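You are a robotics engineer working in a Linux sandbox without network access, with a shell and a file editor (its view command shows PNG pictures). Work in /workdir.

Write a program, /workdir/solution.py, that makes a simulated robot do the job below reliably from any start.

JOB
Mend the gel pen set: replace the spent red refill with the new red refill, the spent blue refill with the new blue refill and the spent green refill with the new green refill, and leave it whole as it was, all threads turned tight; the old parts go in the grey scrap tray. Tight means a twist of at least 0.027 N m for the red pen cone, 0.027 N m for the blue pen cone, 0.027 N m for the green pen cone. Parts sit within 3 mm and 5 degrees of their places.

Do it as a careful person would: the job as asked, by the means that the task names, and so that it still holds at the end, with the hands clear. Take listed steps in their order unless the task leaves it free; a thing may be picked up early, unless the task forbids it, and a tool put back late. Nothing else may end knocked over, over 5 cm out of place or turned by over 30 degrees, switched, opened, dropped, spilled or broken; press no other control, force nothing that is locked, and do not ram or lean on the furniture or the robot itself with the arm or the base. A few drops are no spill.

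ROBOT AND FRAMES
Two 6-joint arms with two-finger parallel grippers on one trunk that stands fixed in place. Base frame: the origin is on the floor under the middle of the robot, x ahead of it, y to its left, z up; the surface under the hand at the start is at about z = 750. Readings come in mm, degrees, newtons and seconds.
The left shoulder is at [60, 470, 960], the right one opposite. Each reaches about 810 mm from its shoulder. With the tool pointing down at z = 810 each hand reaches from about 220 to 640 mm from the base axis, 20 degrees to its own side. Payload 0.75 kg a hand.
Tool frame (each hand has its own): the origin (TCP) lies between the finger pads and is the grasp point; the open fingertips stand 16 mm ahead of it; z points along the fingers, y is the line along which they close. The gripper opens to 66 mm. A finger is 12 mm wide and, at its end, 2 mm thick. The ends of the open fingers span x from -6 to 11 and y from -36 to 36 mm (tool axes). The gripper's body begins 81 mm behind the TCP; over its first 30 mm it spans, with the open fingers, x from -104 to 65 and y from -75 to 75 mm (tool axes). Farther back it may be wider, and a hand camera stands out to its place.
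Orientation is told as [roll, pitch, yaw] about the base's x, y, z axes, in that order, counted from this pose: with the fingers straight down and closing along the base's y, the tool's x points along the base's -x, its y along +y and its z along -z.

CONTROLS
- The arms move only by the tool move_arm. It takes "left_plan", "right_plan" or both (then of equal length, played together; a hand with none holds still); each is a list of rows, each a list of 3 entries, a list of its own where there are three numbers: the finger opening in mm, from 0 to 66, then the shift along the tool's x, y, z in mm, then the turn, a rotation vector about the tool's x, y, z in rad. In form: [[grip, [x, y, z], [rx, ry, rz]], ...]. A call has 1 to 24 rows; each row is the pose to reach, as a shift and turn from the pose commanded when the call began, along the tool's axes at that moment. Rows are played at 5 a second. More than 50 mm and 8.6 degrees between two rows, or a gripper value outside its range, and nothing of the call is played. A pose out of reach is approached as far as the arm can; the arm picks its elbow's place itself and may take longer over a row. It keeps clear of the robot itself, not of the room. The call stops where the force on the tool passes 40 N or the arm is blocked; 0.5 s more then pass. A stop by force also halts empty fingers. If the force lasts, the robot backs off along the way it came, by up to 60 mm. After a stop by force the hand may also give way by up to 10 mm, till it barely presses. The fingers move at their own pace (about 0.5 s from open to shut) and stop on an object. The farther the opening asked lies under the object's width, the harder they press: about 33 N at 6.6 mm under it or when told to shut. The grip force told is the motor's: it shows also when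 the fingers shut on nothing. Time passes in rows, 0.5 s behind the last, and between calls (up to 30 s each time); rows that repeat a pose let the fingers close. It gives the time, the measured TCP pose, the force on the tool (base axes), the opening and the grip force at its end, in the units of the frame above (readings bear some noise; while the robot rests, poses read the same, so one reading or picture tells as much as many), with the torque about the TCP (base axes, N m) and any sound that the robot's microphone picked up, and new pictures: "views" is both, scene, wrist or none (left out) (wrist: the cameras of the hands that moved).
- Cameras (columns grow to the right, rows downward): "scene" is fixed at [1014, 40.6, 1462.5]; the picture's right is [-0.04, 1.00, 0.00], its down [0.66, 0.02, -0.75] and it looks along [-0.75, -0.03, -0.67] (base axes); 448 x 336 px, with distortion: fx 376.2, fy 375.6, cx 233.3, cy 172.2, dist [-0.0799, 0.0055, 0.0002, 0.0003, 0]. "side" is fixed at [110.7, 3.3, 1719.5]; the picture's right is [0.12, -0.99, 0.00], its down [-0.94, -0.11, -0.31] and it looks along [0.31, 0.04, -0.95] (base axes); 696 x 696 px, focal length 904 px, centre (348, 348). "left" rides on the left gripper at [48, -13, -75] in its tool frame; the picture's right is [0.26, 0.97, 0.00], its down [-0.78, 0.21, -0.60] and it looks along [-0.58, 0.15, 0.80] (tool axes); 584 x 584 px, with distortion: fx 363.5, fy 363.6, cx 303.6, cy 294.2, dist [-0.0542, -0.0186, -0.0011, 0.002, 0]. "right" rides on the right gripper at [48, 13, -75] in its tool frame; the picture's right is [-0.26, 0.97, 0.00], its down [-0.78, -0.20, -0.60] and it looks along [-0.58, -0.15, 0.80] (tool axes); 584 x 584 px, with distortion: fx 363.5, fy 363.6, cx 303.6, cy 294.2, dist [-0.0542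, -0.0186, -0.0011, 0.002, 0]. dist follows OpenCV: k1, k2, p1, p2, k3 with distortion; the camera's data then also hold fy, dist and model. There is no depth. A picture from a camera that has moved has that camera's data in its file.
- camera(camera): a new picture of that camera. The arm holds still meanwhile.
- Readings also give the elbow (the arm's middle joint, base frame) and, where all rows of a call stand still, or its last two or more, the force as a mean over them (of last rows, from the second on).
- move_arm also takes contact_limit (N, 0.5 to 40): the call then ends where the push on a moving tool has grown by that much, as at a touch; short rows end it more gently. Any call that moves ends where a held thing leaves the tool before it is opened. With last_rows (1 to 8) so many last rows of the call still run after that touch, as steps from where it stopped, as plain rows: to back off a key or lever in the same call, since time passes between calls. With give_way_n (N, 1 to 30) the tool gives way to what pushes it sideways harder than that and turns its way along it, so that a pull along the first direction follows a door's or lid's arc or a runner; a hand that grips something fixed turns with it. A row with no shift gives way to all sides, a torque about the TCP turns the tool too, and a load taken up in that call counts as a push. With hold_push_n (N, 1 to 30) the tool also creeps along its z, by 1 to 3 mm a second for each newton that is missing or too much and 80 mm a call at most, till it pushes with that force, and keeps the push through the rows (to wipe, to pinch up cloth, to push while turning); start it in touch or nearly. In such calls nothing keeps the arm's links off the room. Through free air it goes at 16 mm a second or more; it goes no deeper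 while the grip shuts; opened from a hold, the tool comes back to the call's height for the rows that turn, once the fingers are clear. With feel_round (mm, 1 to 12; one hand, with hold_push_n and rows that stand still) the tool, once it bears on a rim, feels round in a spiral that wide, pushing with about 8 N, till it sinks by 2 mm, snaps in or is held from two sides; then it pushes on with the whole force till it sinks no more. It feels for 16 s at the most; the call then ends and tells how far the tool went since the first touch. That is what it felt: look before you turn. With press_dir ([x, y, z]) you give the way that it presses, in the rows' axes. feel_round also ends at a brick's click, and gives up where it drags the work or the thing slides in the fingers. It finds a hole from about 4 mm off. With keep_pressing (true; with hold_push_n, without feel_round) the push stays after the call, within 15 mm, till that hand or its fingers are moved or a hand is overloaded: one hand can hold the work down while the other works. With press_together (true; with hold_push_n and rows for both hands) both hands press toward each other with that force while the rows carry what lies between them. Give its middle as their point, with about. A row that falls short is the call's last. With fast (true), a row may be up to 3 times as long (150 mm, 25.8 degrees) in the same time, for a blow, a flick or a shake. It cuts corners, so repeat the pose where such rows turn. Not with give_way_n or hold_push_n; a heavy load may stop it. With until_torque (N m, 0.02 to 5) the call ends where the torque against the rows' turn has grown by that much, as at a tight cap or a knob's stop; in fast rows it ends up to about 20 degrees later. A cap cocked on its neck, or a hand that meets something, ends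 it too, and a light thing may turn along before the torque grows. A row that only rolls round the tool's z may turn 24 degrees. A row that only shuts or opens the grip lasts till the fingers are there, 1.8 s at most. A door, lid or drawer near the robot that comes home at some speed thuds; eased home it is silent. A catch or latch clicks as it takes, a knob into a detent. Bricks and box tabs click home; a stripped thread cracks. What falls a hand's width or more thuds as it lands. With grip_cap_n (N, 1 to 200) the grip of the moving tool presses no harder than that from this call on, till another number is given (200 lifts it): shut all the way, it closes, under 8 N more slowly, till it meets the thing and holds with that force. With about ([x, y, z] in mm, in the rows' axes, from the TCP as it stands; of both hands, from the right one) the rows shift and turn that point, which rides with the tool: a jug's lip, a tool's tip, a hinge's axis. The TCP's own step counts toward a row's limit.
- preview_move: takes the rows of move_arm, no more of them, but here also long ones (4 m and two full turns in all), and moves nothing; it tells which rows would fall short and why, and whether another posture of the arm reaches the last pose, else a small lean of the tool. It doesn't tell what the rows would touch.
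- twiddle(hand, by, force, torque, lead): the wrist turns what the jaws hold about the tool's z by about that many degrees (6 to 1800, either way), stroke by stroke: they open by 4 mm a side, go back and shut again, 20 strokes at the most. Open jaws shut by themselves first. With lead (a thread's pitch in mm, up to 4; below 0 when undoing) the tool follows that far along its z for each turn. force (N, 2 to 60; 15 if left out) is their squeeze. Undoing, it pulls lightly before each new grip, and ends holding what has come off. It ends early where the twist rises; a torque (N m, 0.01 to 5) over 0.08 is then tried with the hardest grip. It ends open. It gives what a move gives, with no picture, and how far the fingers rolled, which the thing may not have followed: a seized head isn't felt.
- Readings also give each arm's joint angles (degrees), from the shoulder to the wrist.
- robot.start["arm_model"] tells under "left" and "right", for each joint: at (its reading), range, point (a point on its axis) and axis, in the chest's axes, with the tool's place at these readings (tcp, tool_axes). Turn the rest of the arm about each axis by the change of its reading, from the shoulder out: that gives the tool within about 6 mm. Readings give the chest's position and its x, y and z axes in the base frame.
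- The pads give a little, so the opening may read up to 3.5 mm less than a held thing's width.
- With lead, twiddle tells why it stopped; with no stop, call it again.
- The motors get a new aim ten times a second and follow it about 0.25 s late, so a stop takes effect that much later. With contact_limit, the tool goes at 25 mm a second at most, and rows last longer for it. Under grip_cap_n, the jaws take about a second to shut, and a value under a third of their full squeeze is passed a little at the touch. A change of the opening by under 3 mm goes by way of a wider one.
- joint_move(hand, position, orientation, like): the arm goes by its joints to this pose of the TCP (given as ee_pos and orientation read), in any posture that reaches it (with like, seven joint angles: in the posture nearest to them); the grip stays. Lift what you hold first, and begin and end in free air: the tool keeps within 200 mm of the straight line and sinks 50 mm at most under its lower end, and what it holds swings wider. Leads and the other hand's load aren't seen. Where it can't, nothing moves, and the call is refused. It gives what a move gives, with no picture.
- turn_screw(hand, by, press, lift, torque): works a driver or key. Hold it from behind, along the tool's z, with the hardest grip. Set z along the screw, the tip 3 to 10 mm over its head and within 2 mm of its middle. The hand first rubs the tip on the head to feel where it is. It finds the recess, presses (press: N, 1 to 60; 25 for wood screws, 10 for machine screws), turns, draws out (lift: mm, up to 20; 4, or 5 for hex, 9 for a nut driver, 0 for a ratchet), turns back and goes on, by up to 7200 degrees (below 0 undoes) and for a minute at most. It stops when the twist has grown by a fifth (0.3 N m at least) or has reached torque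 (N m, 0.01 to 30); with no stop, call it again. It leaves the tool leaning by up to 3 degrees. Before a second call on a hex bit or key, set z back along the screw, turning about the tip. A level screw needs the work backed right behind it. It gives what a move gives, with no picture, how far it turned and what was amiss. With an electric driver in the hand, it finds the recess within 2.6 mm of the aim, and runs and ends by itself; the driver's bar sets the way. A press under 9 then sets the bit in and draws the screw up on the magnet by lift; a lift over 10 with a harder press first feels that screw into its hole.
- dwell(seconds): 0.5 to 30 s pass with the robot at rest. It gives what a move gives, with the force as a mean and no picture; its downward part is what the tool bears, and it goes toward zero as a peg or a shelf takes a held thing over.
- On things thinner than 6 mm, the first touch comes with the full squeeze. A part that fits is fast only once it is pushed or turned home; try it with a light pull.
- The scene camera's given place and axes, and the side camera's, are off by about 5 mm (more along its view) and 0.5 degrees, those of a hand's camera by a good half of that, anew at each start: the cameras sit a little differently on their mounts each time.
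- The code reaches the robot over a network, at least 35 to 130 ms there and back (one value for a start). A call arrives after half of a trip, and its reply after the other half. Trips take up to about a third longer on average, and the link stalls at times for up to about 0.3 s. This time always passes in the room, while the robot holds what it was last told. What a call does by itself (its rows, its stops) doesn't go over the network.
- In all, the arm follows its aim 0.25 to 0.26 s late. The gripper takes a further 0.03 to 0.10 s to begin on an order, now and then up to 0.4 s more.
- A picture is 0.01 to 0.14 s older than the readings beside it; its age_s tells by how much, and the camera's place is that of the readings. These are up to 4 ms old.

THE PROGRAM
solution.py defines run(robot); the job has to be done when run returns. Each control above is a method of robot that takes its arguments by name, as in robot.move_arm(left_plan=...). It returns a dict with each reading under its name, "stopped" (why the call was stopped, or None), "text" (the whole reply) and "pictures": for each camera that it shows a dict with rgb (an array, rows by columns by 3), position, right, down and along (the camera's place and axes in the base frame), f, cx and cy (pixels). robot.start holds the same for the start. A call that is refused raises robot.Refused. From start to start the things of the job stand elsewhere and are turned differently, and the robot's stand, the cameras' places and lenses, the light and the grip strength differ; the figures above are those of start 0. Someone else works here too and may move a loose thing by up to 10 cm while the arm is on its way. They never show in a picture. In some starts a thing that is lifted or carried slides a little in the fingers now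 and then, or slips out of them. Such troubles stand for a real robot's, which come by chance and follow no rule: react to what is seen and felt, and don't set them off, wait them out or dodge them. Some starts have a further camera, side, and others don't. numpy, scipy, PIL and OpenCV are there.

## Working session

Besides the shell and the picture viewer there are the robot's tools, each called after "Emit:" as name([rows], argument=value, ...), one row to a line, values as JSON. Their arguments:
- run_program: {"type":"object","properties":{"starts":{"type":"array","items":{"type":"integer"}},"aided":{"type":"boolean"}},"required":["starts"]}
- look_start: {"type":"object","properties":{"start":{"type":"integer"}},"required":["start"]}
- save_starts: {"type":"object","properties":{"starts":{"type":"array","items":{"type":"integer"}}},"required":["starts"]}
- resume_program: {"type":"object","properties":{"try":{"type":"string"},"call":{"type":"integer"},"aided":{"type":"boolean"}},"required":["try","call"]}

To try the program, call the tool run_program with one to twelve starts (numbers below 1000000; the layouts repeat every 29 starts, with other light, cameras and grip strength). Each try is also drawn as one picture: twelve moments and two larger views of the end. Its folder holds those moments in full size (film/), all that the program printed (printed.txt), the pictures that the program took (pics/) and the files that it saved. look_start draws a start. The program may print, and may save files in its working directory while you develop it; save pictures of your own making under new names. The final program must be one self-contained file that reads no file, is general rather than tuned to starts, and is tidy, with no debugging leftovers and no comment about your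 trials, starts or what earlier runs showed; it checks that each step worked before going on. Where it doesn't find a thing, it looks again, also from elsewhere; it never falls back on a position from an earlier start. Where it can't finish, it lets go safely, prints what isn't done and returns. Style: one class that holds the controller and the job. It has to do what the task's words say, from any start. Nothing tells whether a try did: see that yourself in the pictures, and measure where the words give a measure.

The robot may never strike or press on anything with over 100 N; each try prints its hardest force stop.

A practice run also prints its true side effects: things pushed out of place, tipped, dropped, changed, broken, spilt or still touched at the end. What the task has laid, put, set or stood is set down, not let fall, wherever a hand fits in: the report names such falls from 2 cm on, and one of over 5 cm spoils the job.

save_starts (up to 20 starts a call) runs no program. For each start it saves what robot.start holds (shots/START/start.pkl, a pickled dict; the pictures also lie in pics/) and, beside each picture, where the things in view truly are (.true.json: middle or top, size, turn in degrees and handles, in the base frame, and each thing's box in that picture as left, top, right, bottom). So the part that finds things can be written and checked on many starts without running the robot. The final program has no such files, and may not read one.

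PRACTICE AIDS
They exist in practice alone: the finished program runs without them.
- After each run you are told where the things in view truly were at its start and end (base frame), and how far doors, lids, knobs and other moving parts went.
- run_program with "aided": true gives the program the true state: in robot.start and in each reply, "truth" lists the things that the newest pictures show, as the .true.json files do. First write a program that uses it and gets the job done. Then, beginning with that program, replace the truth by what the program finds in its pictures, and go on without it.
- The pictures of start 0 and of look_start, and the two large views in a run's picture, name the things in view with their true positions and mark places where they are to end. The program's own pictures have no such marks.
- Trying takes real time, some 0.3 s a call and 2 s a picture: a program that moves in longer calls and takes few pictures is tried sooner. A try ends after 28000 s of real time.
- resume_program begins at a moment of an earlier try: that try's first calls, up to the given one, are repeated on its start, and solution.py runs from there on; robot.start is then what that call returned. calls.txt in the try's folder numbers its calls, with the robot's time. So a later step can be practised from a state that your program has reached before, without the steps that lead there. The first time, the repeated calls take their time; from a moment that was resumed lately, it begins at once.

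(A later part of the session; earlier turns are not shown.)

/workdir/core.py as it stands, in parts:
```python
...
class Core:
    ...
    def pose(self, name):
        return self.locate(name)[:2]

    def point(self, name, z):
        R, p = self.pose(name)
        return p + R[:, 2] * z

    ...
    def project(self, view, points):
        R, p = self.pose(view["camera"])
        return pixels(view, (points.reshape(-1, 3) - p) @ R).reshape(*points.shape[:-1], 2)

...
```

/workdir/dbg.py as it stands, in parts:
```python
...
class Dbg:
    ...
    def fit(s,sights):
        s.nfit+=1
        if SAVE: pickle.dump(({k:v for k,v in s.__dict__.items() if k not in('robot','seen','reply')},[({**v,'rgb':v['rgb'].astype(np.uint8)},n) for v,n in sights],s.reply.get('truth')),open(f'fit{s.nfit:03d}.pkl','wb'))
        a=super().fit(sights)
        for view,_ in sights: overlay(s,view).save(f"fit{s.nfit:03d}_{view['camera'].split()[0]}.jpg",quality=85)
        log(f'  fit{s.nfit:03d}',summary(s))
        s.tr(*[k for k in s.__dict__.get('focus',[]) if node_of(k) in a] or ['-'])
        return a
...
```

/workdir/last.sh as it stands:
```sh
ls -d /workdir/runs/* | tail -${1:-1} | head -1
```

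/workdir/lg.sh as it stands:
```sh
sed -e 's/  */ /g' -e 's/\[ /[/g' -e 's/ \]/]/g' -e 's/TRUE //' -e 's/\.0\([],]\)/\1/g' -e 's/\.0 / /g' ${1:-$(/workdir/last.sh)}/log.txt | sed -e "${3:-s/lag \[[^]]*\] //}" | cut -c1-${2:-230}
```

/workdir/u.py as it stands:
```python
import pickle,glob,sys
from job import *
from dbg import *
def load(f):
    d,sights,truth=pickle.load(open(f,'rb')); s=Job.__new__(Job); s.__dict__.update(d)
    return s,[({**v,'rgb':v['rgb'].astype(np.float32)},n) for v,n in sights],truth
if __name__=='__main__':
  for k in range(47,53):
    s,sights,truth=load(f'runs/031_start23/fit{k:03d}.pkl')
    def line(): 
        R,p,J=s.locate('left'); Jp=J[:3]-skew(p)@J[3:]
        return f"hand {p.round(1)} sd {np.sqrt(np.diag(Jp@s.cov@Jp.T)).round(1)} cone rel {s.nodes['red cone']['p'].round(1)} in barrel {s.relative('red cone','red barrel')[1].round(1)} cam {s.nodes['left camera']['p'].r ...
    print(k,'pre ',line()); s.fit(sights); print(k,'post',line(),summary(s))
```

```bash
cd /workdir && cat > step.sh <<'E'
# step.sh rundir step nth width sed
awk -v s="$2" -v k="$3" '/^== /{on=0; if($2==s){n++; if(n==k) on=1}} on' runs/$1/log.txt > /tmp/x/log.txt
/workdir/lg.sh /tmp/x ${4:-170} "s/lag \[[^]]*\] //;s/ T \[[^]]*\]//;s/ F \[[^]]*\]//;$5"
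E
chmod +x step.sh; ./step.sh 031_start10 put_back 1 120 '/refill/d;/spent/d;/ cone /d;/ cap /d;/^ fit/d' | head -90
```

```text
== put_back red
 91 move r t 108.6 p [321.9 68.3 909.8] B -6.2 w 10 29.7 
 92 move r t 110.4 p [456. 97. 905.] B 2.5 w 10 30.2 
 94 swing l t 117.4 p [414.3 205.8 948.] B -0.8 w 66 0.1 
 red barrel [466, 101, 875] y -87 t 1 est mid [462.4 105.1 877.6] tilt [0.5 -0.7]
 97 move r t 119.2 p [448.7 98.9 901.1] B 3 w 10 29.6 
 red barrel [459, 100, 871] y -86 t 1 est mid [456.7 101.7 873.1] tilt [-0.6 0.4]
 99 move r t 120.2 p [450.5 96.8 895.4] B 4 w 10 30.6 
100 steer r t 121 p [451.5 96.9 896.6] B -1.1 w 10 29.1 
 miss [0. -1.4 -4.2] tilt [48.2 30.1] steps 2
 red barrel [461, 99, 866] y -86 t 0 est mid [458.3 101.9 868.7] tilt [-0.4 -0.4]
102 steer r t 122 p [451.5 97. 897.1] B -0.6 w 10 30.1 
 miss [-1.1 -1. -4.7] tilt [48.2 30.2] steps 1
103 sink r t 122.8 p [451.6 96.8 897.] B 4.1 w 10 30.5 
104 sink r t 123.6 p [451.5 96.5 894.5] B 3.9 w 10 29.9 
105 sink r t 124.4 p [451.4 96.5 894.5] B 4.4 w 10 29.6 
106 sink r t 125.2 p [451.5 96.4 894.4] B 5.7 w 10 30.1 
107 move r t 126.7 p [452.4 92.7 898.9] B 2.5 w 10 29.6 
 red barrel [462, 95, 869] y -86 t 0 est mid [460.1 96.4 870.3] tilt [-0.5 -0.1]
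109 move r t 127.7 p [449.8 98. 896.5] B 2.3 w 10 30.1 
110 steer r t 128.6 p [451. 97.2 896.1] B -1.1 w 10 29.4 
 miss [-0. -1.1 -3.6] tilt [48.3 29.8] steps 2
 red barrel [461, 99, 867] y -86 t 0 est mid [458.6 101.8 868.7] tilt [-0.7 -0.]
 miss [-0.5 -1.6 -4.2] tilt [48.3 29.8] steps 0
112 sink r t 129.6 p [452.4 96.3 894.7] B 3.7 w 10 29.9 
113 sink r t 130.5 p [452.5 96.7 894.6] B 5.5 w 10 30.3 
114 sink r t 131.3 p [452.6 96.7 894.5] B 5.4 w 10 30.3 
115 sink r t 132.1 p [452.3 96.6 894.5] B 7.4 w 9.9 30.3 
116 move r t 133.3 p [453.6 94.1 897.] B 2.2 w 9.9 30 
 red barrel [462, 97, 867] y -86 t 0 est mid [460.4 98. 868.5] tilt [0.3 -0.1]
118 steer r t 134.4 p [452.1 96.2 896.9] B -1 w 9.9 29.6 
119 steer r t 135.3 p [453.5 95.4 897.1] B -1.4 w 9.9 29.9 
 miss [-0.6 -0.3 -4.6] tilt [47.9 30.4] steps 2
 red barrel [462, 99, 867] y -85 t 1 est mid [460.2 100.3 869.1] tilt [0.2 -0.6]
 miss [-1.1 -0.8 -4.6] tilt [47.9 30.4] steps 0
121 sink r t 136.3 p [453.6 95.4 897.4] B 2.4 w 9.9 29.8 
122 sink r t 137.1 p [453.6 95.1 896.8] B 1.8 w 9.9 30.2 
123 sink r t 137.9 p [453.3 95. 894.4] B 4.6 w 9.9 29.7 
124 sink r t 138.7 p [453.4 95.1 894.3] B 5 w 9.9 30.2 
125 sink r t 139.6 p [453.3 95.3 894.2] B 5.7 w 9.9 30.4 
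126 move r t 140.8 p [450.8 96.4 896.1] B 2 w 9.9 29.7 
 red barrel [460, 99, 866] y -85 t 0 est mid [456.9 102.6 868.5] tilt [0. -0.5]
128 steer r t 141.8 p [452.2 95.8 898.3] B -2.1 w 9.9 29.7 
 miss [-0.5 -0.4 -5.8] tilt [48.2 30.] steps 1
 red barrel [463, 97, 868] y -85 t 0 est mid [460.1 99.9 870.5] tilt [-0.4 -0.4]
130 steer r t 142.8 p [453.2 94.9 896.9] B -1.2 w 9.9 29.7 
131 steer r t 143.6 p [453.5 96.9 899.6] B -0.6 w 9.9 30 
132 move r t 144.4 p [453.5 96.4 899.4] B 2.8 w 9.9 30.2 
133 steer r t 145.2 p [453. 96.2 895.2] B 2.1 w 9.9 30.2 
 miss [-0.3 -0.6 -2.6] tilt [48. 30.2] steps 4
134 sink r t 146 p [452.7 96.4 895.1] B 3.7 w 9.9 30 
135 sink r t 146.8 p [452.4 96.5 895.] B 4.1 w 9.9 29.6 
136 sink r t 147.6 p [452.5 96.5 895.1] B 4.9 w 9.9 30.8 
137 sink r t 148.4 p [452.5 96.6 895.1] B 5.7 w 9.9 30.2 
138 move r t 149.8 p [452.1 96.1 898.] B 0.3 w 9.9 30.3 
 red barrel [461, 98, 867] y -84 t 0 est mid [459.4 99.5 869.2] tilt [0.1 0.2]
140 steer r t 150.8 p [451.8 96. 896.8] B -1.1 w 9.9 29.9 
141 steer r t 151.6 p [451.5 96.8 896.6] B -1 w 9.9 30.1 
142 steer r t 152.4 p [451.6 96.5 896.5] B -0.9 w 9.9 30 
 miss [-0.2 -0. -3.9] tilt [47.9 30.2] steps 3
 red barrel [460, 99, 866] y -84 t 1 est mid [457.9 101.1 868.4] tilt [0.4 0.6]
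 miss [0.6 -0.4 -3.9] tilt [47.9 30.2] steps 0
144 sink r t 153.4 p [451.4 96.6 895.6] B 2.9 w 9.9 30.1 
145 sink r t 154.2 p [451.5 95.9 894.1] B 2.3 w 9.9 30.3 
146 sink r t 155 p [451.5 96. 894.1] B 4.4 w 9.9 30 
147 sink r t 155.8 p [451.5 96.2 894.] B 5.8 w 9.9 29.7 
148 move r t 157 p [451.2 95.9 897.] B 1.7 w 9.9 30 
 red barrel [460, 98, 867] y -84 t 0 est mid [458.4 100.1 869.2] tilt [-0.3 0.1]
150 steer r t 158 p [454.3 93.2 897.7] B -1.3 w 9.9 30.1 
151 steer r t 158.8 p [454. 94. 898.9] B -1.9 w 9.9 30.1 
 miss [-1. -1.1 -6.5] tilt [48.2 30.] steps 2
 red barrel [463, 98, 869] y -84 t 2 est mid [461. 98.8 870.5] tilt [0.4 -1.4]
 miss [-1.1 -0.5 -6.1] tilt [48.2 30.] steps 0
153 sink r t 159.8 p [454.3 93.8 898.7] B 2.7 w 9.9 29.4 
154 sink r t 160.6 p [454.3 93.6 897.4] B 3.3 w 9.9 30 
155 sink r t 161.5 p [454.3 93.7 896.1] B 3 w 9.9 29.9 
156 sink r t 162.2 p [454. 93.5 894.1] B 3.7 w 9.9 30 
157 sink r t 163.1 p [454. 93.6 894.1] B 4.7 w 9.9 30.3 
158 sink r t 163.8 p [453.9 93.6 894.] B 6.3 w 9.9 29.2 
159 move r t 165.2 p [452.1 95.7 897.2] B 2.5 w 9.9 30.3 
 red barrel [461, 99, 868] y -84 t 0 est mid [458.9 100.5 869.3] tilt [-0. -0.2]
161 steer r t 166.3 p [452. 96.8 896.6] B -1.5 w 9.9 30.2 
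162 steer r t 167.3 p [453.8 95.9 898.3] B 0.3 w 9.9 29.6 
163 steer r t 168.1 p [454.1 95.4 898.] B -1 w 9.9 30.2 
 miss [-1.3 -0.7 -5.6] tilt [48.1 30.] steps 3
 red barrel [462, 99, 868] y -84 t 2 est mid [460.5 100.8 870.1] tilt [0.8 -1.7]
 miss [-1.3 -0.8 -5.6] tilt [48.1 30.] steps 0
165 sink r t 169.1 p [453.7 95.2 896.4] B 2.9 w 9.9 29.8 
166 sink r t 169.9 p [453.8 95.1 893.4] B 4 w 9.9 30.3 
167 sink r t 170.7 p [453.5 95.2 892.9] B 3.2 w 9.9 29.6 
```

```bash
cd /workdir && grep -l feel_round old/* *.py 2>/dev/null; grep -l "feel" runs/*/calls.txt | head; ./step.sh 031_start23 screw_on 1 150 '/refill/d;/spent/d;/ cap /d;/steer/d;/miss/d;/move/d' | head -60; cat mont.py crop.py
```

```text
== screw_on red
187 swing l t 212.8 p [284.1 171.3 951.9] B -1 w 21.5 0 
 fit045 L:rcone 33/42
 red cone [288, 174, 768] y 103 t 0 est mid [285.9 172.9 768.6] tilt [0. 0.]
 fit046 L:rcone 21/42
 red cone [288, 174, 768] y 103 t 0 est mid [285.7 173.2 768.6] tilt [0. 0.]
194 fingersl t 219.6 p [287. 175.4 777.8] B -0 w 8.8 19.1 
197 swing l t 224.6 p [327.1 70.9 947.3] B -2.2 w 8.8 18.9 
 fit047 L:rcone 27/29 L:rbarr 24/37 R:rcone 10/16 R:rbarr 21/24
 red barrel [331, 69, 819] y -71 t 1 est mid [330.2 70.1 819.5] tilt [0.7 0.4]
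 red cone [333, 72, 913] y 102 t 2 est mid [332.1 74. 913.1] tilt [0.7 0.5]
 fit048 L:rcone 21/29 L:rbarr 25/37 R:rcone 14/22 R:rbarr 21/24
 red barrel [331, 69, 819] y -70 t 1 est mid [330.2 70. 819.4] tilt [0.7 0.4]
 red cone [332, 70, 897] y 102 t 2 est mid [331.3 70.9 896.8] tilt [0.8 0.5]
 fit049 L:rcone 23/29 L:rbarr 22/37 R:rcone 5/21 R:rbarr 20/24
 red barrel [331, 69, 819] y -70 t 1 est mid [330.1 70.3 819.4] tilt [0.6 0.3]
 red cone [333, 69, 893] y 102 t 2 est mid [331.9 70.3 894.2] tilt [0.8 0.7]
212 sink l t 234.8 p [331.5 72.2 903.4] B 2.1 w 8.8 18.8 
213 sink l t 235.6 p [331.4 72.7 902.6] B 2.7 w 8.8 18.7 
214 sink l t 236.3 p [330.8 73.1 900.3] B 3 w 8.8 19 
215 sink l t 237.1 p [331.2 72.9 900.1] B 5.1 w 8.8 18.4 
216 sink l t 237.9 p [331.1 73. 899.9] B 5.6 w 8.8 18.4 
 fit050 L:rcone 22/29 L:rbarr 22/37 R:rcone 2/21 R:rbarr 20/24
 red barrel [331, 69, 819] y -70 t 1 est mid [330.4 70.1 819.2] tilt [0.6 0.3]
 red cone [332, 70, 891] y 102 t 2 est mid [331.6 70.4 895.] tilt [0.5 0.6]
220 sink l t 241.1 p [331. 72.4 903.5] B -1.1 w 8.8 18.7 
221 sink l t 241.9 p [331.1 72.2 902.9] B 0.8 w 8.8 18.8 
222 sink l t 242.6 p [331.1 72.1 902.7] B 3.9 w 8.8 19.2 
223 sink l t 243.6 p [331.3 71.9 902.] B 6.1 w 8.8 18.8 
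 fit051 L:rcone 24/29 L:rbarr 22/36 R:rcone 4/21 R:rbarr 20/24
 red barrel [331, 69, 819] y -70 t 1 est mid [330.3 70.3 819.4] tilt [0.5 0.4]
 red cone [331, 70, 891] y 102 t 2 est mid [330.8 69.9 895.3] tilt [0.8 0.]
227 sink l t 246.9 p [330.3 71.8 903.6] B -0.4 w 8.8 19 
228 sink l t 247.9 p [330.3 71.7 903.3] B 2 w 8.8 18.4 
229 sink l t 248.6 p [330.5 71.5 903.2] B 3.6 w 8.8 18.5 
230 sink l t 249.4 p [330.7 71.5 903.2] B 5.4 w 8.8 18.5 
231 sink l t 250.2 p [330.7 71.5 903.1] B 7.5 w 8.8 17.9 
 fit052 L:rcone 21/29 L:rbarr 22/37 R:rcone 4/17 R:rbarr 19/24
 red barrel [331, 69, 819] y -70 t 1 est mid [330.4 70.3 819.5] tilt [0.6 0.4]
 red cone [331, 71, 892] y 102 t 2 est mid [330.4 71.3 896.1] tilt [0.6 0.4]
 fit053 L:rcone 21/29 L:rbarr 23/37 R:rcone 3/21 R:rbarr 20/24
 red barrel [331, 69, 819] y -70 t 1 est mid [330.3 70.4 819.3] tilt [0.4 0.4]
 red cone [332, 71, 890] y 102 t 2 est mid [331.2 70.6 895.7] tilt [0.3 0.7]
238 sink l t 254.2 p [330.7 72.6 904.6] B -0.7 w 8.8 18.1 
239 sink l t 255 p [330.7 72.6 904.2] B 2.8 w 8.8 18.2 
240 sink l t 255.7 p [330.8 72.5 904.1] B 3.9 w 8.8 19 
241 sink l t 256.5 p [331. 72. 903.2] B 6.5 w 8.8 18.7 
242 sink l t 257.3 p [331.2 71.9 903.1] B 9 w 8.8 18.7 
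 fit054 L:rcone 25/29 L:rbarr 21/37 R:rcone 3/20 R:rbarr 20/24
 red barrel [331, 69, 819] y -70 t 1 est mid [330. 70.6 819.3] tilt [0.2 0.6]
 red cone [332, 71, 889] y 102 t 2 est mid [331. 70.4 895.4] tilt [0.5 0.4]
 fit055 L:rcone 25/29 L:rbarr 19/37 R:rcone 5/21 R:rbarr 20/24
 red barrel [331, 69, 819] y -70 t 1 est mid [329.6 71. 819.4] tilt [0. 0.7]
 red cone [331, 71, 889] y 102 t 2 est mid [330.7 70.7 895.9] tilt [1.3 0.6]
252 sink l t 263.1 p [330.6 72.8 905.2] B 3.9 w 8.8 18.5 
253 sink l t 263.9 p [330.8 72.6 904.9] B 5.4 w 8.8 18.6 
254 sink l t 264.6 p [330.9 72.6 904.8] B 7.4 w 8.8 19.5 
 fit056 L:rcone 25/29 L:rbarr 22/36 R:rcone 2/20 R:rbarr 19/24
 red barrel [331, 69, 819] y -69 t 1 est mid [329.5 71.3 819.5] tilt [-0. 0.8]
 red cone [331, 71, 889] y 102 t 1 est mid [330.5 71.1 895.6] tilt [-0.1 0.6]
import sys,glob
from PIL import Image, ImageDraw
# mont.py out cols scale files...
out,cols,sc=sys.argv[1],int(sys.argv[2]),float(sys.argv[3]); fs=sys.argv[4:]
ims=[Image.open(f).convert('RGB') for f in fs]
w=int(max(i.width for i in ims)*sc);h=int(max(i.height for i in ims)*sc)
W=Image.new('RGB',(w*cols,h*((len(ims)+cols-1)//cols)))
for k,(i,f) in enumerate(zip(ims,fs)):
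    i=i.resize((int(i.width*sc),int(i.height*sc)),Image.LANCZOS)
    ImageDraw.Draw(i).text((3,3),f.split('/')[-1],fill=(255,255,0))
    W.paste(i,(w*(k%cols),h*(k//cols)))
W.save(out)
import sys
from PIL import Image, ImageDraw
# crop.py out scale file:x0,y0,x1,y1 ...
out,sc=sys.argv[1],int(sys.argv[2]); ims=[]
for a in sys.argv[3:]:
    f,b=a.split(':'); b=[int(v) for v in b.split(',')]
    i=Image.open(f).convert('RGB').crop(b); i=i.resize((i.width*sc,i.height*sc),Image.BICUBIC)
    d=ImageDraw.Draw(i)
    for x in range((b[0]+19)//20*20,b[2],20): d.line([((x-b[0]+.5)*sc,0),((x-b[0]+.5)*sc,6)],fill='yellow'); d.text(((x-b[0])*sc,6),str(x),fill='yellow')
    for y in range((b[1]+19)//20*20,b[3],20): d.line([(0,(y-b[1]+.5)*sc),(6,(y-b[1]+.5)*sc)],fill='yellow'); d.text((7,(y-b[1])*sc),str(y),fill='yellow')
    ims.append(i)
W=Image.new('RGB',(sum(i.width for i in ims),max(i.height for i in ims)));x=0
for i in ims: W.paste(i,(x,0)); x+=i.width
W.save(out)
```

```bash
cd /workdir && d=runs/031_start23; python3 mont.py m.png 3 0.45 $d/fit048_left.jpg $d/fit049_left.jpg $d/fit051_left.jpg $d/fit048_right.jpg $d/fit049_right.jpg $d/fit051_right.jpg
```

```text
(no output)
```

View /workdir/m.png

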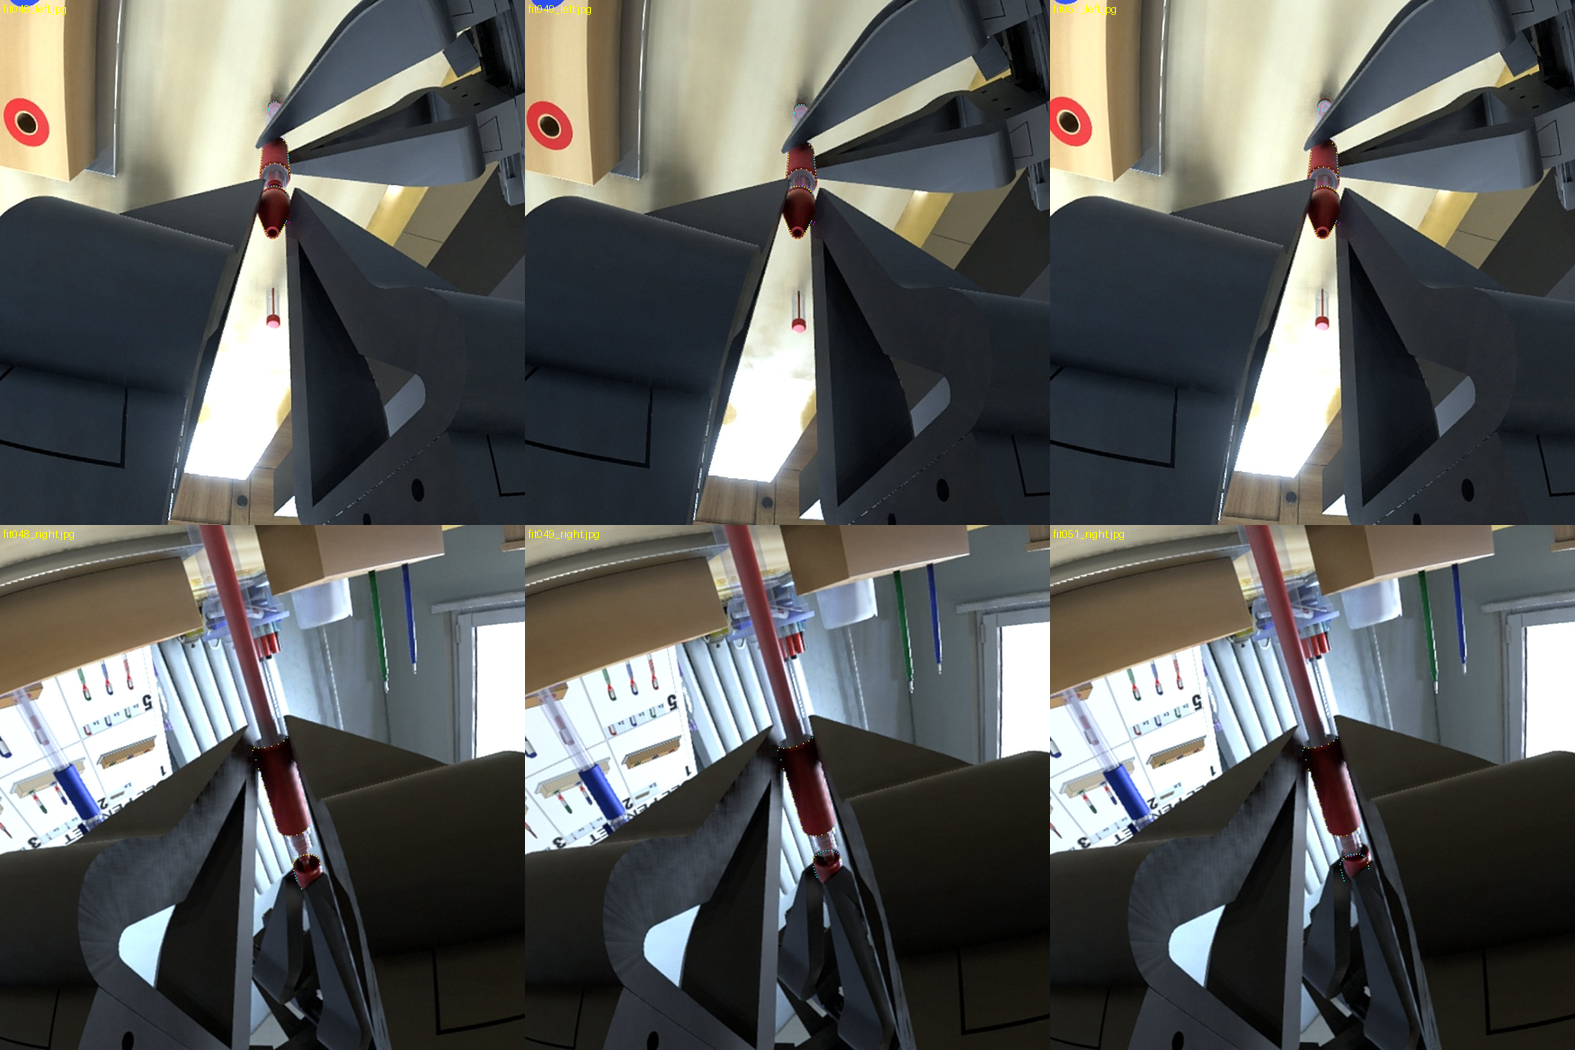

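```bash
cd /workdir && cat > agree.py <<'E'
import re,glob,sys,collections,numpy as np
S=collections.defaultdict(list)
for run in sys.argv[1:]:
  for d in sorted(glob.glob(f'runs/{run}_*')):
    step=col=None
    for l in open(d+'/log.txt'):
        if l.startswith('=='): w=l.split(); step=w[1]; col=w[2][0] if len(w)>2 else ''
        if re.match(r'\s+fit\d',l):
            for cam,n,a,t in re.findall(r'(\w):(\w+) (\d+)/(\d+)',l):
                if n in('stan','left','righ') : key=n
                elif n[0]==col: key=n[1:]
                else: continue
                S[step,cam,key].append((int(a),int(t)))
for k in sorted(S):
    v=np.array(S[k]); f=v[:,0]/v[:,1]
    print(*k,len(v),'agree',np.percentile(v[:,0],[0,5,50]).round(0).astype(int),'frac',np.percentile(f,[0,5,50]).round(2))
E
python3 agree.py 031
```

```text
cap_on L barr 69 agree [ 6 10 17] frac [0.16 0.3  0.47]
cap_on L cap 105 agree [12 13 20] frac [0.5  0.54 0.83]
cap_on R barr 51 agree [ 8  8 17] frac [0.4  0.44 0.77]
cap_on R cap 51 agree [0 0 1] frac [0.   0.   0.14]
draw_spent L barr 41 agree [22 27 30] frac [0.65 0.79 0.91]
draw_spent L left 41 agree [36 42 54] frac [0.53 0.62 0.79]
draw_spent L spen 1 agree [3 3 3] frac [0.43 0.43 0.43]
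draw_spent L stan 41 agree [49 50 74] frac [0.86 0.88 0.91]
draw_spent R barr 21 agree [25 26 31] frac [0.74 0.76 0.91]
draw_spent R spen 21 agree [3 3 5] frac [0.33 0.33 0.56]
fetch_refill L refi 80 agree [29 40 46] frac [0.54 0.78 0.89]
grip_barrel R barr 86 agree [16 16 26] frac [0.47 0.47 0.78]
grip_barrel R cap 46 agree [ 1  6 12] frac [0.04 0.27 0.52]
grip_barrel R stan 86 agree [21 24 37] frac [0.55 0.67 0.85]
insert L barr 128 agree [14 16 22] frac [0.32 0.38 0.52]
insert L refi 108 agree [ 3  6 42] frac [0.18 0.33 0.9 ]
insert R barr 128 agree [ 4  7 17] frac [0.2  0.36 0.73]
insert R refi 102 agree [ 0  5 19] frac [0.   0.2  0.57]
put_back L barr 247 agree [14 18 24] frac [0.5  0.57 0.68]
put_back L cap 16 agree [17 18 24] frac [0.71 0.74 1.  ]
put_back L left 247 agree [26 35 48] frac [0.38 0.51 0.71]
put_back L stan 379 agree [24 39 54] frac [0.84 0.87 0.91]
put_back R barr 76 agree [ 9 15 21] frac [0.29 0.61 0.81]
put_back R cap 16 agree [ 6  7 10] frac [0.25 0.28 0.44]
put_back R stan 37 agree [ 0 19 24] frac [0.   0.48 0.75]
screw_on L barr 150 agree [ 5 16 20] frac [0.13 0.44 0.54]
screw_on L cone 190 agree [ 0 15 25] frac [0.   0.36 0.75]
screw_on R barr 150 agree [ 0  6 15] frac [0.   0.3  0.67]
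screw_on R cone 150 agree [0 1 6] frac [0.   0.05 0.29]
survey L left 12 agree [57 60 66] frac [0.84 0.89 0.96]
survey L stan 12 agree [74 74 75] frac [0.88 0.88 0.89]
survey R righ 12 agree [64 65 67] frac [0.94 0.96 0.99]
survey R stan 12 agree [74 74 76] frac [0.88 0.88 0.9 ]
to_work R barr 43 agree [ 3  5 17] frac [0.14 0.25 0.71]
uncap L barr 66 agree [ 6  9 14] frac [0.15 0.24 0.36]
uncap L cap 110 agree [10 13 21] frac [0.42 0.62 0.88]
uncap L cone 22 agree [14 14 23] frac [0.33 0.34 0.55]
uncap R barr 44 agree [ 5  6 16] frac [0.22 0.32 0.71]
uncap R cap 44 agree [0 0 1] frac [0.   0.   0.17]
uncap R cone 22 agree [ 0  9 22] frac [0.   0.35 0.62]
uncone L barr 150 agree [12 15 19] frac [0.32 0.4  0.47]
uncone L cone 192 agree [10 16 24] frac [0.24 0.43 0.64]
uncone R barr 64 agree [ 2  5 14] frac [0.07 0.21 0.61]
uncone R cone 64 agree [0 1 7] frac [0.   0.04 0.36]
```

```bash
cd /workdir && cat runs/031_*/printed.txt | grep twist | python3 -c "
import sys,re,numpy as np
np.set_printoptions(precision=3,suppress=True,linewidth=200)
for l in sys.stdin:
    a=np.array(eval(l[l.index('[['):]))
    print(len(a[0]),'free T %.3f±%.3f lag %.2f±%.2f'%(a[0,:14].mean(),a[0,:14].std(),a[1,:14].mean(),a[1,:14].std()),'last',a[0,14:],a[1,14:])
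"; grep -h TRIAL runs/032_*/log.txt | cut -c1-120; tail -12 runs/032_start6/log.txt | cut -c1-300
```

```text
20 free T 0.011±0.028 lag 0.35±0.09 last [-0.02  0.01  0.03  0.03  0.05  0.04] [0.31 0.82 0.27 0.83 0.94 0.53]
26 free T 0.009±0.028 lag 0.32±0.16 last [-0.02  0.05 -0.01  0.1   0.07  0.02  0.05  0.04  0.03  0.11  0.11  0.08] [0.65 0.27 0.58 0.67 0.44 0.11 0.45 0.07 0.33 0.65 0.81 0.72]
18 free T 0.001±0.015 lag 0.34±0.21 last [-0.01  0.02  0.09  0.07] [0.57 0.52 0.84 0.8 ]
25 free T 0.019±0.025 lag 0.55±0.19 last [0.01 0.03 0.1  0.06 0.02 0.07 0.01 0.01 0.02 0.04 0.08] [0.58 0.79 0.6  0.66 0.8  0.93 0.6  0.35 0.59 0.98 0.99]
19 free T 0.019±0.030 lag 0.39±0.23 last [-0.    0.05  0.05  0.1   0.06] [0.07 0.49 0.78 0.92 0.68]
18 free T 0.023±0.023 lag 0.33±0.12 last [0.03 0.08 0.1  0.1 ] [-0.02  0.54  0.94  0.61]
24 free T 0.006±0.028 lag 0.43±0.13 last [-0.01  0.02  0.02  0.07  0.1   0.07  0.05 -0.    0.05 -0.  ] [0.5  0.53 0.34 0.66 0.86 0.6  0.59 0.61 0.83 0.82]
26 free T 0.001±0.032 lag 0.35±0.18 last [-0.02 -0.02  0.1   0.07  0.09  0.04 -0.02  0.05  0.03  0.    0.08  0.08] [0.   0.57 0.32 0.8  0.63 0.44 0.47 0.43 0.4  0.56 0.9  0.76]
20 free T 0.002±0.030 lag 0.33±0.18 last [0.02 0.06 0.04 0.09 0.07 0.04] [0.54 0.45 0.42 0.95 0.49 0.56]
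26 free T 0.011±0.030 lag 0.19±0.16 last [0.02 0.02 0.11 0.07 0.06 0.04 0.04 0.05 0.01 0.09 0.06 0.07] [0.12 0.22 0.73 0.48 0.35 0.44 0.39 0.04 0.19 0.66 0.68 0.6 ]
21 free T -0.011±0.037 lag 0.38±0.25 last [0.07 0.01 0.07 0.09 0.05 0.1  0.03] [0.71 0.46 0.47 0.76 0.55 0.84 0.85]
18 free T 0.007±0.017 lag 0.60±0.17 last [0.03 0.04 0.07 0.12] [0.38 0.83 0.83 1.35]
18 free T 0.011±0.024 lag 0.43±0.16 last [-0.02  0.05  0.08  0.09] [0.35 0.82 0.95 1.12]
18 free T 0.010±0.029 lag 0.34±0.15 last [0.02 0.07 0.09 0.05] [0.31 0.54 0.67 0.9 ]
21 free T 0.017±0.022 lag 0.44±0.18 last [0.01 0.05 0.08 0.09 0.09 0.07 0.08] [0.68 0.46 0.82 0.52 0.78 0.63 0.95]
25 free T 0.016±0.024 lag 0.43±0.14 last [ 0.01  0.05  0.03  0.03  0.07  0.   -0.    0.03  0.09  0.02  0.07] [0.25 0.95 0.37 0.61 0.54 0.62 0.59 0.53 0.67 0.86 0.8 ]
26 free T -0.001±0.020 lag 0.32±0.13 last [-0.    0.05  0.1   0.07  0.03  0.06  0.04  0.02  0.07  0.05  0.05  0.07] [0.18 0.53 0.51 0.45 0.64 0.68 0.58 0.05 0.19 0.73 0.86 0.71]
18 free T -0.001±0.040 lag 0.46±0.15 last [-0.02  0.01  0.05  0.11] [0.64 0.65 1.1  1.12]
18 free T 0.006±0.021 lag 0.37±0.12 last [-0.03  0.01  0.01  0.15] [0.54 0.66 0.39 1.11]
TRIAL 18 0.02 from -149 stop True at 6 [-0.02  0.  ] then [0.   0.89] [0.05 0.06 0.03] 9.1 stopped in row 8 (left hand):
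TRIAL 18 0.03 from -150 stop False at 58 [0.09 1.24] then [0.08 1.43] [0.14 0.07 0.11] 8.7 None
TRIAL 24 0.02 from -149 stop True at 2 [-0.02  0.  ] then [0.08 1.16] [0.11 0.14 0.11] 8.6 stopped in row 9 (left hand):
TRIAL 24 0.03 from -149 stop True at 13 [-0.02  0.  ] then [0.11 1.58] [0.12 0.11 0.11] 8.5 stopped in row 9 (left hand)
TRIAL 24 0.04 from -150 stop True at 23 [-0.03  0.  ] then [0.02 1.1 ] [0.07 0.06 0.05] 8.6 stopped in row 9 (left hand)
TRIAL 30 0.03 from -149 stop True at 14 [-0.01  0.  ] then [0.05 1.33] [0.05 0.06 0.06] 8.5 stopped in row 9 (left hand)
TRIAL 18 0.02 from -149 stop True at -2 [0.01 0.  ] then [0.08 1.22] [0.06 0.09 0.06] 8.9 stopped in row 8 (left hand): 
TRIAL 24 0.025 from -149 stop True at 14 [-0.08  0.  ] then [0.03 1.28] [0.05 0.07 0.05] 8.6 stopped in row 9 (left hand
TRIAL 18 0.02 from -150 stop True at 10 [-0.04  0.  ] then [0.06 1.24] [0.07 0.07 0.1 ] 8.9 stopped in row 9 (left hand)
TRIAL 18 0.03 from -150 stop True at 12 [-0.03  0.  ] then [0.02 1.09] [0.07 0.07 0.06] 8.8 stopped in row 9 (left hand)
TRIAL 24 0.02 from -149 stop True at 6 [-0.01  0.  ] then [0.08 1.19] [0.07 0.07 0.1 ] 8.7 stopped in row 9 (left hand):
TRIAL 24 0.03 from -149 stop True at 44 [-0.07  0.  ] then [0.05 1.4 ] [0.07 0.09 0.08] 8.7 stopped in row 10 (left hand
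TRIAL 24 0.04 from -150 stop True at 7 [-0.09  0.  ] then [0.12 1.49] [0.1  0.15 0.1 ] 8.7 stopped in row 9 (left hand):
TRIAL 30 0.03 from -149 stop True at 5 [-0.03  0.  ] then [0.09 1.45] [0.13 0.14 0.13] 8.5 stopped in row 9 (left hand):
TRIAL 18 0.02 from -148 stop True at -5 [-0.04  0.  ] then [0.11 1.35] [0.12 0.07 0.12] 8.8 stopped in row 9 (left hand)
TRIAL 24 0.025 from -149 stop True at 6 [-0.  0.] then [0.09 1.4 ] [0.07 0.06 0.08] 8.6 stopped in row 9 (left hand): th
TRIAL 18 0.02 from -150 stop True at -8 [-0.  0.] then [0.1  1.11] [0.06 0.06 0.05] 8.8 stopped in row 8 (left hand): th
TRIAL 18 0.03 from -151 stop True at -6 [-0.06  0.  ] then [0.09 1.15] [0.07 0.05 0.05] 9.1 stopped in row 8 (left hand)
TRIAL 24 0.02 from -149 stop True at -8 [-0.06  0.  ] then [0.1 0.8] [0.1  0.05 0.05] 8.6 stopped in row 8 (left hand): 
TRIAL 24 0.03 from -149 stop True at 4 [-0.04  0.  ] then [0.05 1.23] [0.09 0.08 0.05] 8.8 stopped in row 9 (left hand):
TRIAL 24 0.04 from -148 stop True at -4 [-0.02  0.  ] then [0.03 0.91] [0.05 0.03 0.06] 8.4 stopped in row 8 (left hand)
TRIAL 30 0.03 from -149 stop True at 1 [-0.03  0.  ] then [0.08 1.52] [0.09 0.1  0.07] 8.6 stopped in row 8 (left hand):
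TRIAL 18 0.02 from -149 stop True at 13 [-0.09  0.  ] then [0.01 0.8 ] [0.01 0.02 0.02] 8.8 stopped in row 9 (left hand)
TRIAL 24 0.025 from -148 stop True at -36 [0.01 0.  ] then [0.12 0.8 ] [0.1  0.09 0.1 ] 8.8 stopped in row 7 (left hand)
left_elbow: [163.2, 313.3, 1201.8]
right_ee_pos: [316.0, 66.3, 840.4]
right_orientation: [-13.4, -79.8, 59.1]
right_force: [0.7, 0.4, 1.7]
right_mean force: [0.17, 0.25, 0.96]
right_ft_torque: [-0.13, 0.16, -0.02]
right_width: 9.8
right_grip_force: 29.8
right_joint angles: [73.4, 45.1, 0.0, 103.0, -144.5, 52.6, 159.4]
right_elbow: [132.8, -225.0, 1128.9]
chest position: [-0.1, 0.0, 960.0]
chest axes: [[1.0, 0.0, 0.0], [0.0, 1.0, 0.0], [0.0, 0.0, 1.0]]
```

```bash
cd /workdir && ls shots | head -40; python3 - <<'E'
import json,glob
f=sorted(glob.glob('shots/0/**/*side*.true.json',recursive=True)) or sorted(glob.glob('shots/*/**/*.true.json',recursive=True))
print(f[0]); d=json.load(open(f[0]))
for t in (d if isinstance(d,list) else d.get('things',d)): print(json.dumps(t)[:260])
E
ls runs/031_start1 | grep -v '^fit\|^state'; python3 crop.py m.png 3 start0/pics/000_side.png:265,0,696,230
```

```text
0
1
10
11
12
13
14
15
16
17
18
19
2
20
21
22
23
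24
25
26
27
28
3
4
5
6
7
8
9
shots/0/pics/000_side.true.json
{"name": "red pen barrel", "centre": [460.0, 100.0, 827.0], "size": [11.0, 11.0, 121.0], "yaw": -90.0, "tilt": 0, "foot_top_z": [767.0, 888.0], "box": [289, 269, 302, 303]}
{"name": "new red refill", "centre": [400.0, 200.0, 823.0], "size": [5.0, 5.0, 128.0], "yaw": -90.0, "tilt": 0, "foot_top_z": [759.0, 887.0], "box": [183, 314, 201, 345]}
{"name": "blue pen barrel", "centre": [460.0, 30.0, 827.0], "size": [11.0, 11.0, 121.0], "yaw": -90.0, "tilt": 0, "foot_top_z": [767.0, 888.0], "box": [357, 279, 368, 309]}
{"name": "new blue refill", "centre": [400.0, 300.0, 823.0], "size": [5.0, 5.0, 128.0], "yaw": -90.0, "tilt": 0, "foot_top_z": [759.0, 887.0], "box": [83, 302, 109, 335]}
{"name": "green pen barrel", "centre": [460.0, -40.0, 827.0], "size": [11.0, 11.0, 121.0], "yaw": -90.0, "tilt": 0, "foot_top_z": [767.0, 888.0], "box": [422, 287, 438, 317]}
{"name": "new green refill", "centre": [400.0, 250.0, 823.0], "size": [5.0, 5.0, 128.0], "yaw": -90.0, "tilt": 0, "foot_top_z": [759.0, 887.0], "box": [133, 308, 155, 340]}
{"name": "red pen cone", "centre": [460.0, 100.0, 890.0], "size": [10.0, 10.0, 19.0], "yaw": -90.0, "tilt": 0, "foot_top_z": [880.0, 899.0], "box": [288, 264, 298, 275]}
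{"name": "red pen cap", "centre": [460.0, 99.0, 897.0], "size": [15.0, 12.0, 37.0], "yaw": -90.0, "tilt": 0, "foot_top_z": [878.0, 915.0], "box": [286, 251, 303, 277]}
{"name": "blue pen cone", "centre": [460.0, 30.0, 890.0], "size": [10.0, 10.0, 19.0], "yaw": -90.0, "tilt": 0, "foot_top_z": [880.0, 899.0], "box": [358, 272, 368, 283]}
{"name": "blue pen cap", "centre": [460.0, 29.0, 897.0], "size": [15.0, 12.0, 37.0], "yaw": -90.0, "tilt": 0, "foot_top_z": [878.0, 915.0], "box": [357, 259, 374, 285]}
{"name": "green pen cone", "centre": [460.0, -40.0, 890.0], "size": [10.0, 10.0, 19.0], "yaw": -90.0, "tilt": 0, "foot_top_z": [880.0, 899.0], "box": [428, 279, 438, 290]}
{"name": "green pen cap", "centre": [460.0, -41.0, 897.0], "size": [15.0, 12.0, 37.0], "yaw": -90.0, "tilt": 0, "foot_top_z": [878.0, 915.0], "box": [426, 267, 446, 292]}
{"name": "spent red refill", "centre": [460.0, 100.0, 839.0], "size": [5.0, 5.0, 128.0], "yaw": -90.0, "tilt": 0, "foot_top_z": [775.0, 903.0], "box": [292, 274, 300, 303]}
{"name": "spent blue refill", "centre": [460.0, 30.0, 839.0], "size": [5.0, 5.0, 128.0], "yaw": -90.0, "tilt": 0, "foot_top_z": [775.0, 903.0], "box": [359, 283, 365, 310]}
{"name": "spent green refill", "centre": [460.0, -40.0, 839.0], "size": [5.0, 5.0, 128.0], "yaw": -90.0, "tilt": 0, "foot_top_z": [775.0, 903.0], "box": [423, 289, 434, 317]}
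{"name": "grey scrap tray", "top": [390.0, -205.0, 763.0], "size": [84.0, 174.0], "yaw": -90.0}
calls.txt
film
film.png
log.txt
pics
printed.txt
solution.py
```

View /workdir/m.png

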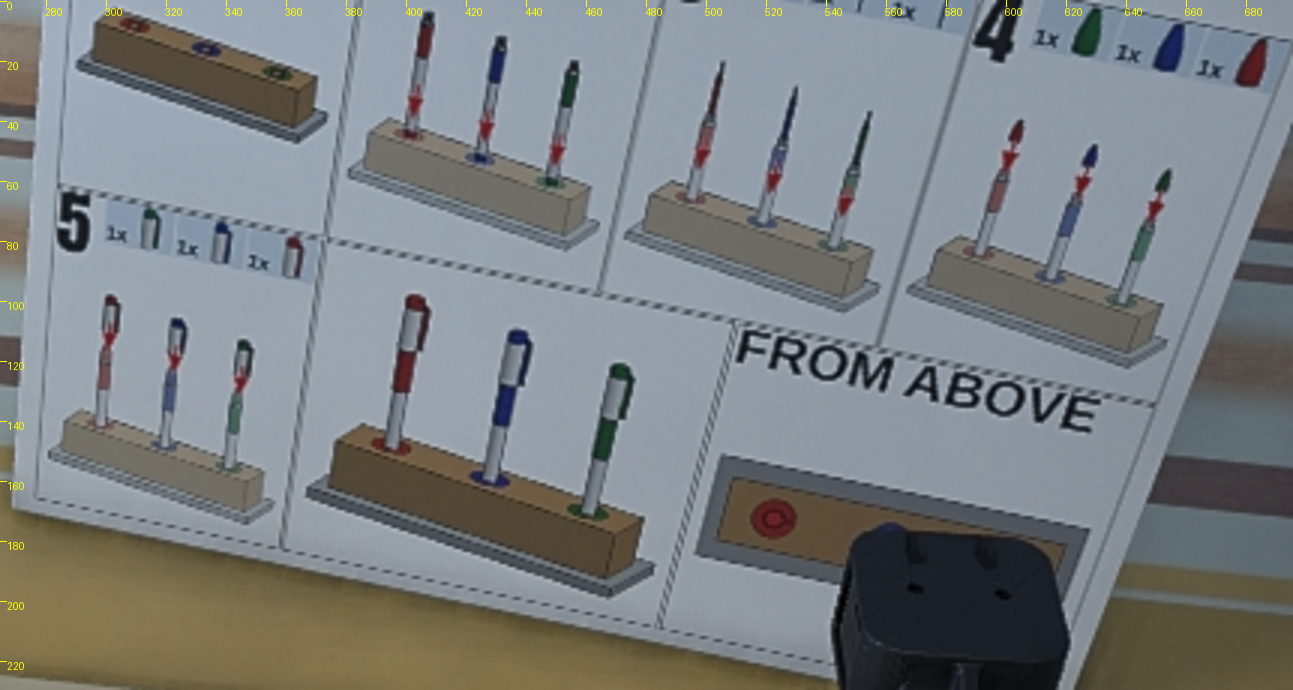

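```bash
cd /workdir && grep -n "^==\|fit0" runs/031_start1/log.txt | sed -n 1,32p | cut -c1-110; grep -A14 "^== uncap" runs/031_start1/log.txt | grep fit | cut -c1-60
```

```text
1:== survey
3:  fit001 L:stan 76/84 L:rbarr 28/34 L:bbarr 29/34 L:gbarr 30/34 L:rcap 20/24
4:  fit002 L:left 65/68
5:  fit003 L:rrefi 50/54
6:  fit004 L:brefi 51/54
7:  fit005 L:grefi 51/54
10:  fit006 R:stan 76/84 R:rbarr 29/34 R:bbarr 28/34 R:gbarr 28/34 R:bcap 22/24 R:gcap 20/24
11:  fit007 R:righ 64/68
14:== grip_barrel red
17:  fit008 R:rbarr 26/34 R:stan 37/41 R:bbarr 20/21 R:rcap 14/24
21:  fit009 R:rbarr 32/34 R:stan 25/28 R:bbarr 0/9 R:rcap 14/24
28:== to_work red
32:  fit010 R:rbarr 19/21
39:== uncap red
41:  fit011 L:rcap 23/24 L:rbarr 10/37
45:  fit012 L:rcap 21/24 L:rbarr 12/38 R:rcap 1/6 R:rbarr 19/21
53:  fit013 L:rcap 16/24 L:rbarr 18/31 L:rcone 20/42 R:rcap 0/7 R:rbarr 19/21 R:rcone 22/32
59:  fit014 L:rcap 20/24
65:  fit015 L:rcap 23/24
73:== uncone red
77:  fit016 L:rcone 25/42 L:rbarr 19/38
81:  fit017 L:rcone 18/42 L:rbarr 20/44
85:  fit018 L:rcone 26/42 L:rbarr 23/45 R:rcone 15/28 R:rbarr 19/21
92:  fit019 L:rcone 21/42 L:rbarr 23/45
99:  fit020 L:rcone 22/42 L:rbarr 18/45
106:  fit021 L:rcone 23/31 L:rbarr 16/30 R:rcone 5/16 R:rbarr 14/21
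111:  fit022 L:rcone 19/30 L:rbarr 17/37 R:rcone 5/15 R:rbarr 14/22
117:  fit023 L:rcone 15/30
123:  fit024 L:rcone 31/42
128:== put_back red
132:  fit025 L:rbarr 34/37 L:stan 63/66 L:bbarr 8/8 L:bcap 7/7 L:gcap 20/20 L:left 53/68 R:rbarr 16/23
135:  fit026 L:rbarr 27/38 L:stan 51/56 L:stan 51/56 L:bcap 24/24 L:gcap 24/24 L:left 47/68
  fit011 L:rcap 23/24 L:rbarr 10/37
  fit012 L:rcap 21/24 L:rbarr 12/38 R:rcap 1/6 R:rbarr 19/21
  fit013 L:rcap 16/24 L:rbarr 18/31 L:rcone 20/42 R:rcap 0/7
  fit067 L:bcap 22/23 L:bbarr 12/37
  fit068 L:bcap 22/24 L:bbarr 10/38 R:bcap 4/10 R:bbarr 19/2
  fit069 L:bcap 20/24 L:bbarr 18/37 L:bcone 14/42 R:bcap 1/6
  fit125 L:gcap 23/24 L:gbarr 9/37
  fit126 L:gcap 19/24 L:gbarr 10/38 R:gcap 1/8 R:gbarr 19/23
  fit127 L:gcap 10/24 L:gbarr 16/37 L:gcone 14/42 R:gcap 0/5
```

```bash
cd /workdir && cat > capv.py <<'E'
from u import *
ims=[]
for f in sys.argv[1:]:
    s,sights,truth=load(f); s.fit(sights); v=sights[0][0]
    name=[n for n in sights[0][1] if n.endswith('cap')][0]
    c=s.project(v,s.point(name,20)[None])[0].astype(int)
    x0,y0=c[0]-45,c[1]-75
    im=np.clip(v['rgb'][max(y0,0):y0+150,max(x0,0):x0+90]*1.5,0,255).astype(np.uint8); im=cv2.resize(im,(360,600),interpolation=cv2.INTER_CUBIC)
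    R,p=s.pose(name)
    for z in (5,10,15,20,25,30,35):
        for y in (-1.5,1.5):
            u=s.project(v,(p+R@np.array([y,-9,z]))[None])[0]
            cv2.circle(im,tuple(np.int32((u-[x0,y0])*4+1.5)),2,(255,255,0),-1)
    ims.append(im)
Image.fromarray(np.hstack(ims)).save('m.png')
E
d=runs/031_start1; python3 capv.py $d/fit012.pkl $d/fit014.pkl $d/fit068.pkl $d/fit126.pkl $d/fit015.pkl; python3 - <<'E'
import time
from u import *
for k in (12,14,25,45):
    s,sights,truth=load(f'runs/031_start1/fit{k:03d}.pkl'); t=time.time(); s.fit(sights); print(k,time.time()-t)
E
```

```text
12 0.04986858367919922
14 0.014165401458740234
25 0.13732576370239258
45 0.015698671340942383
```

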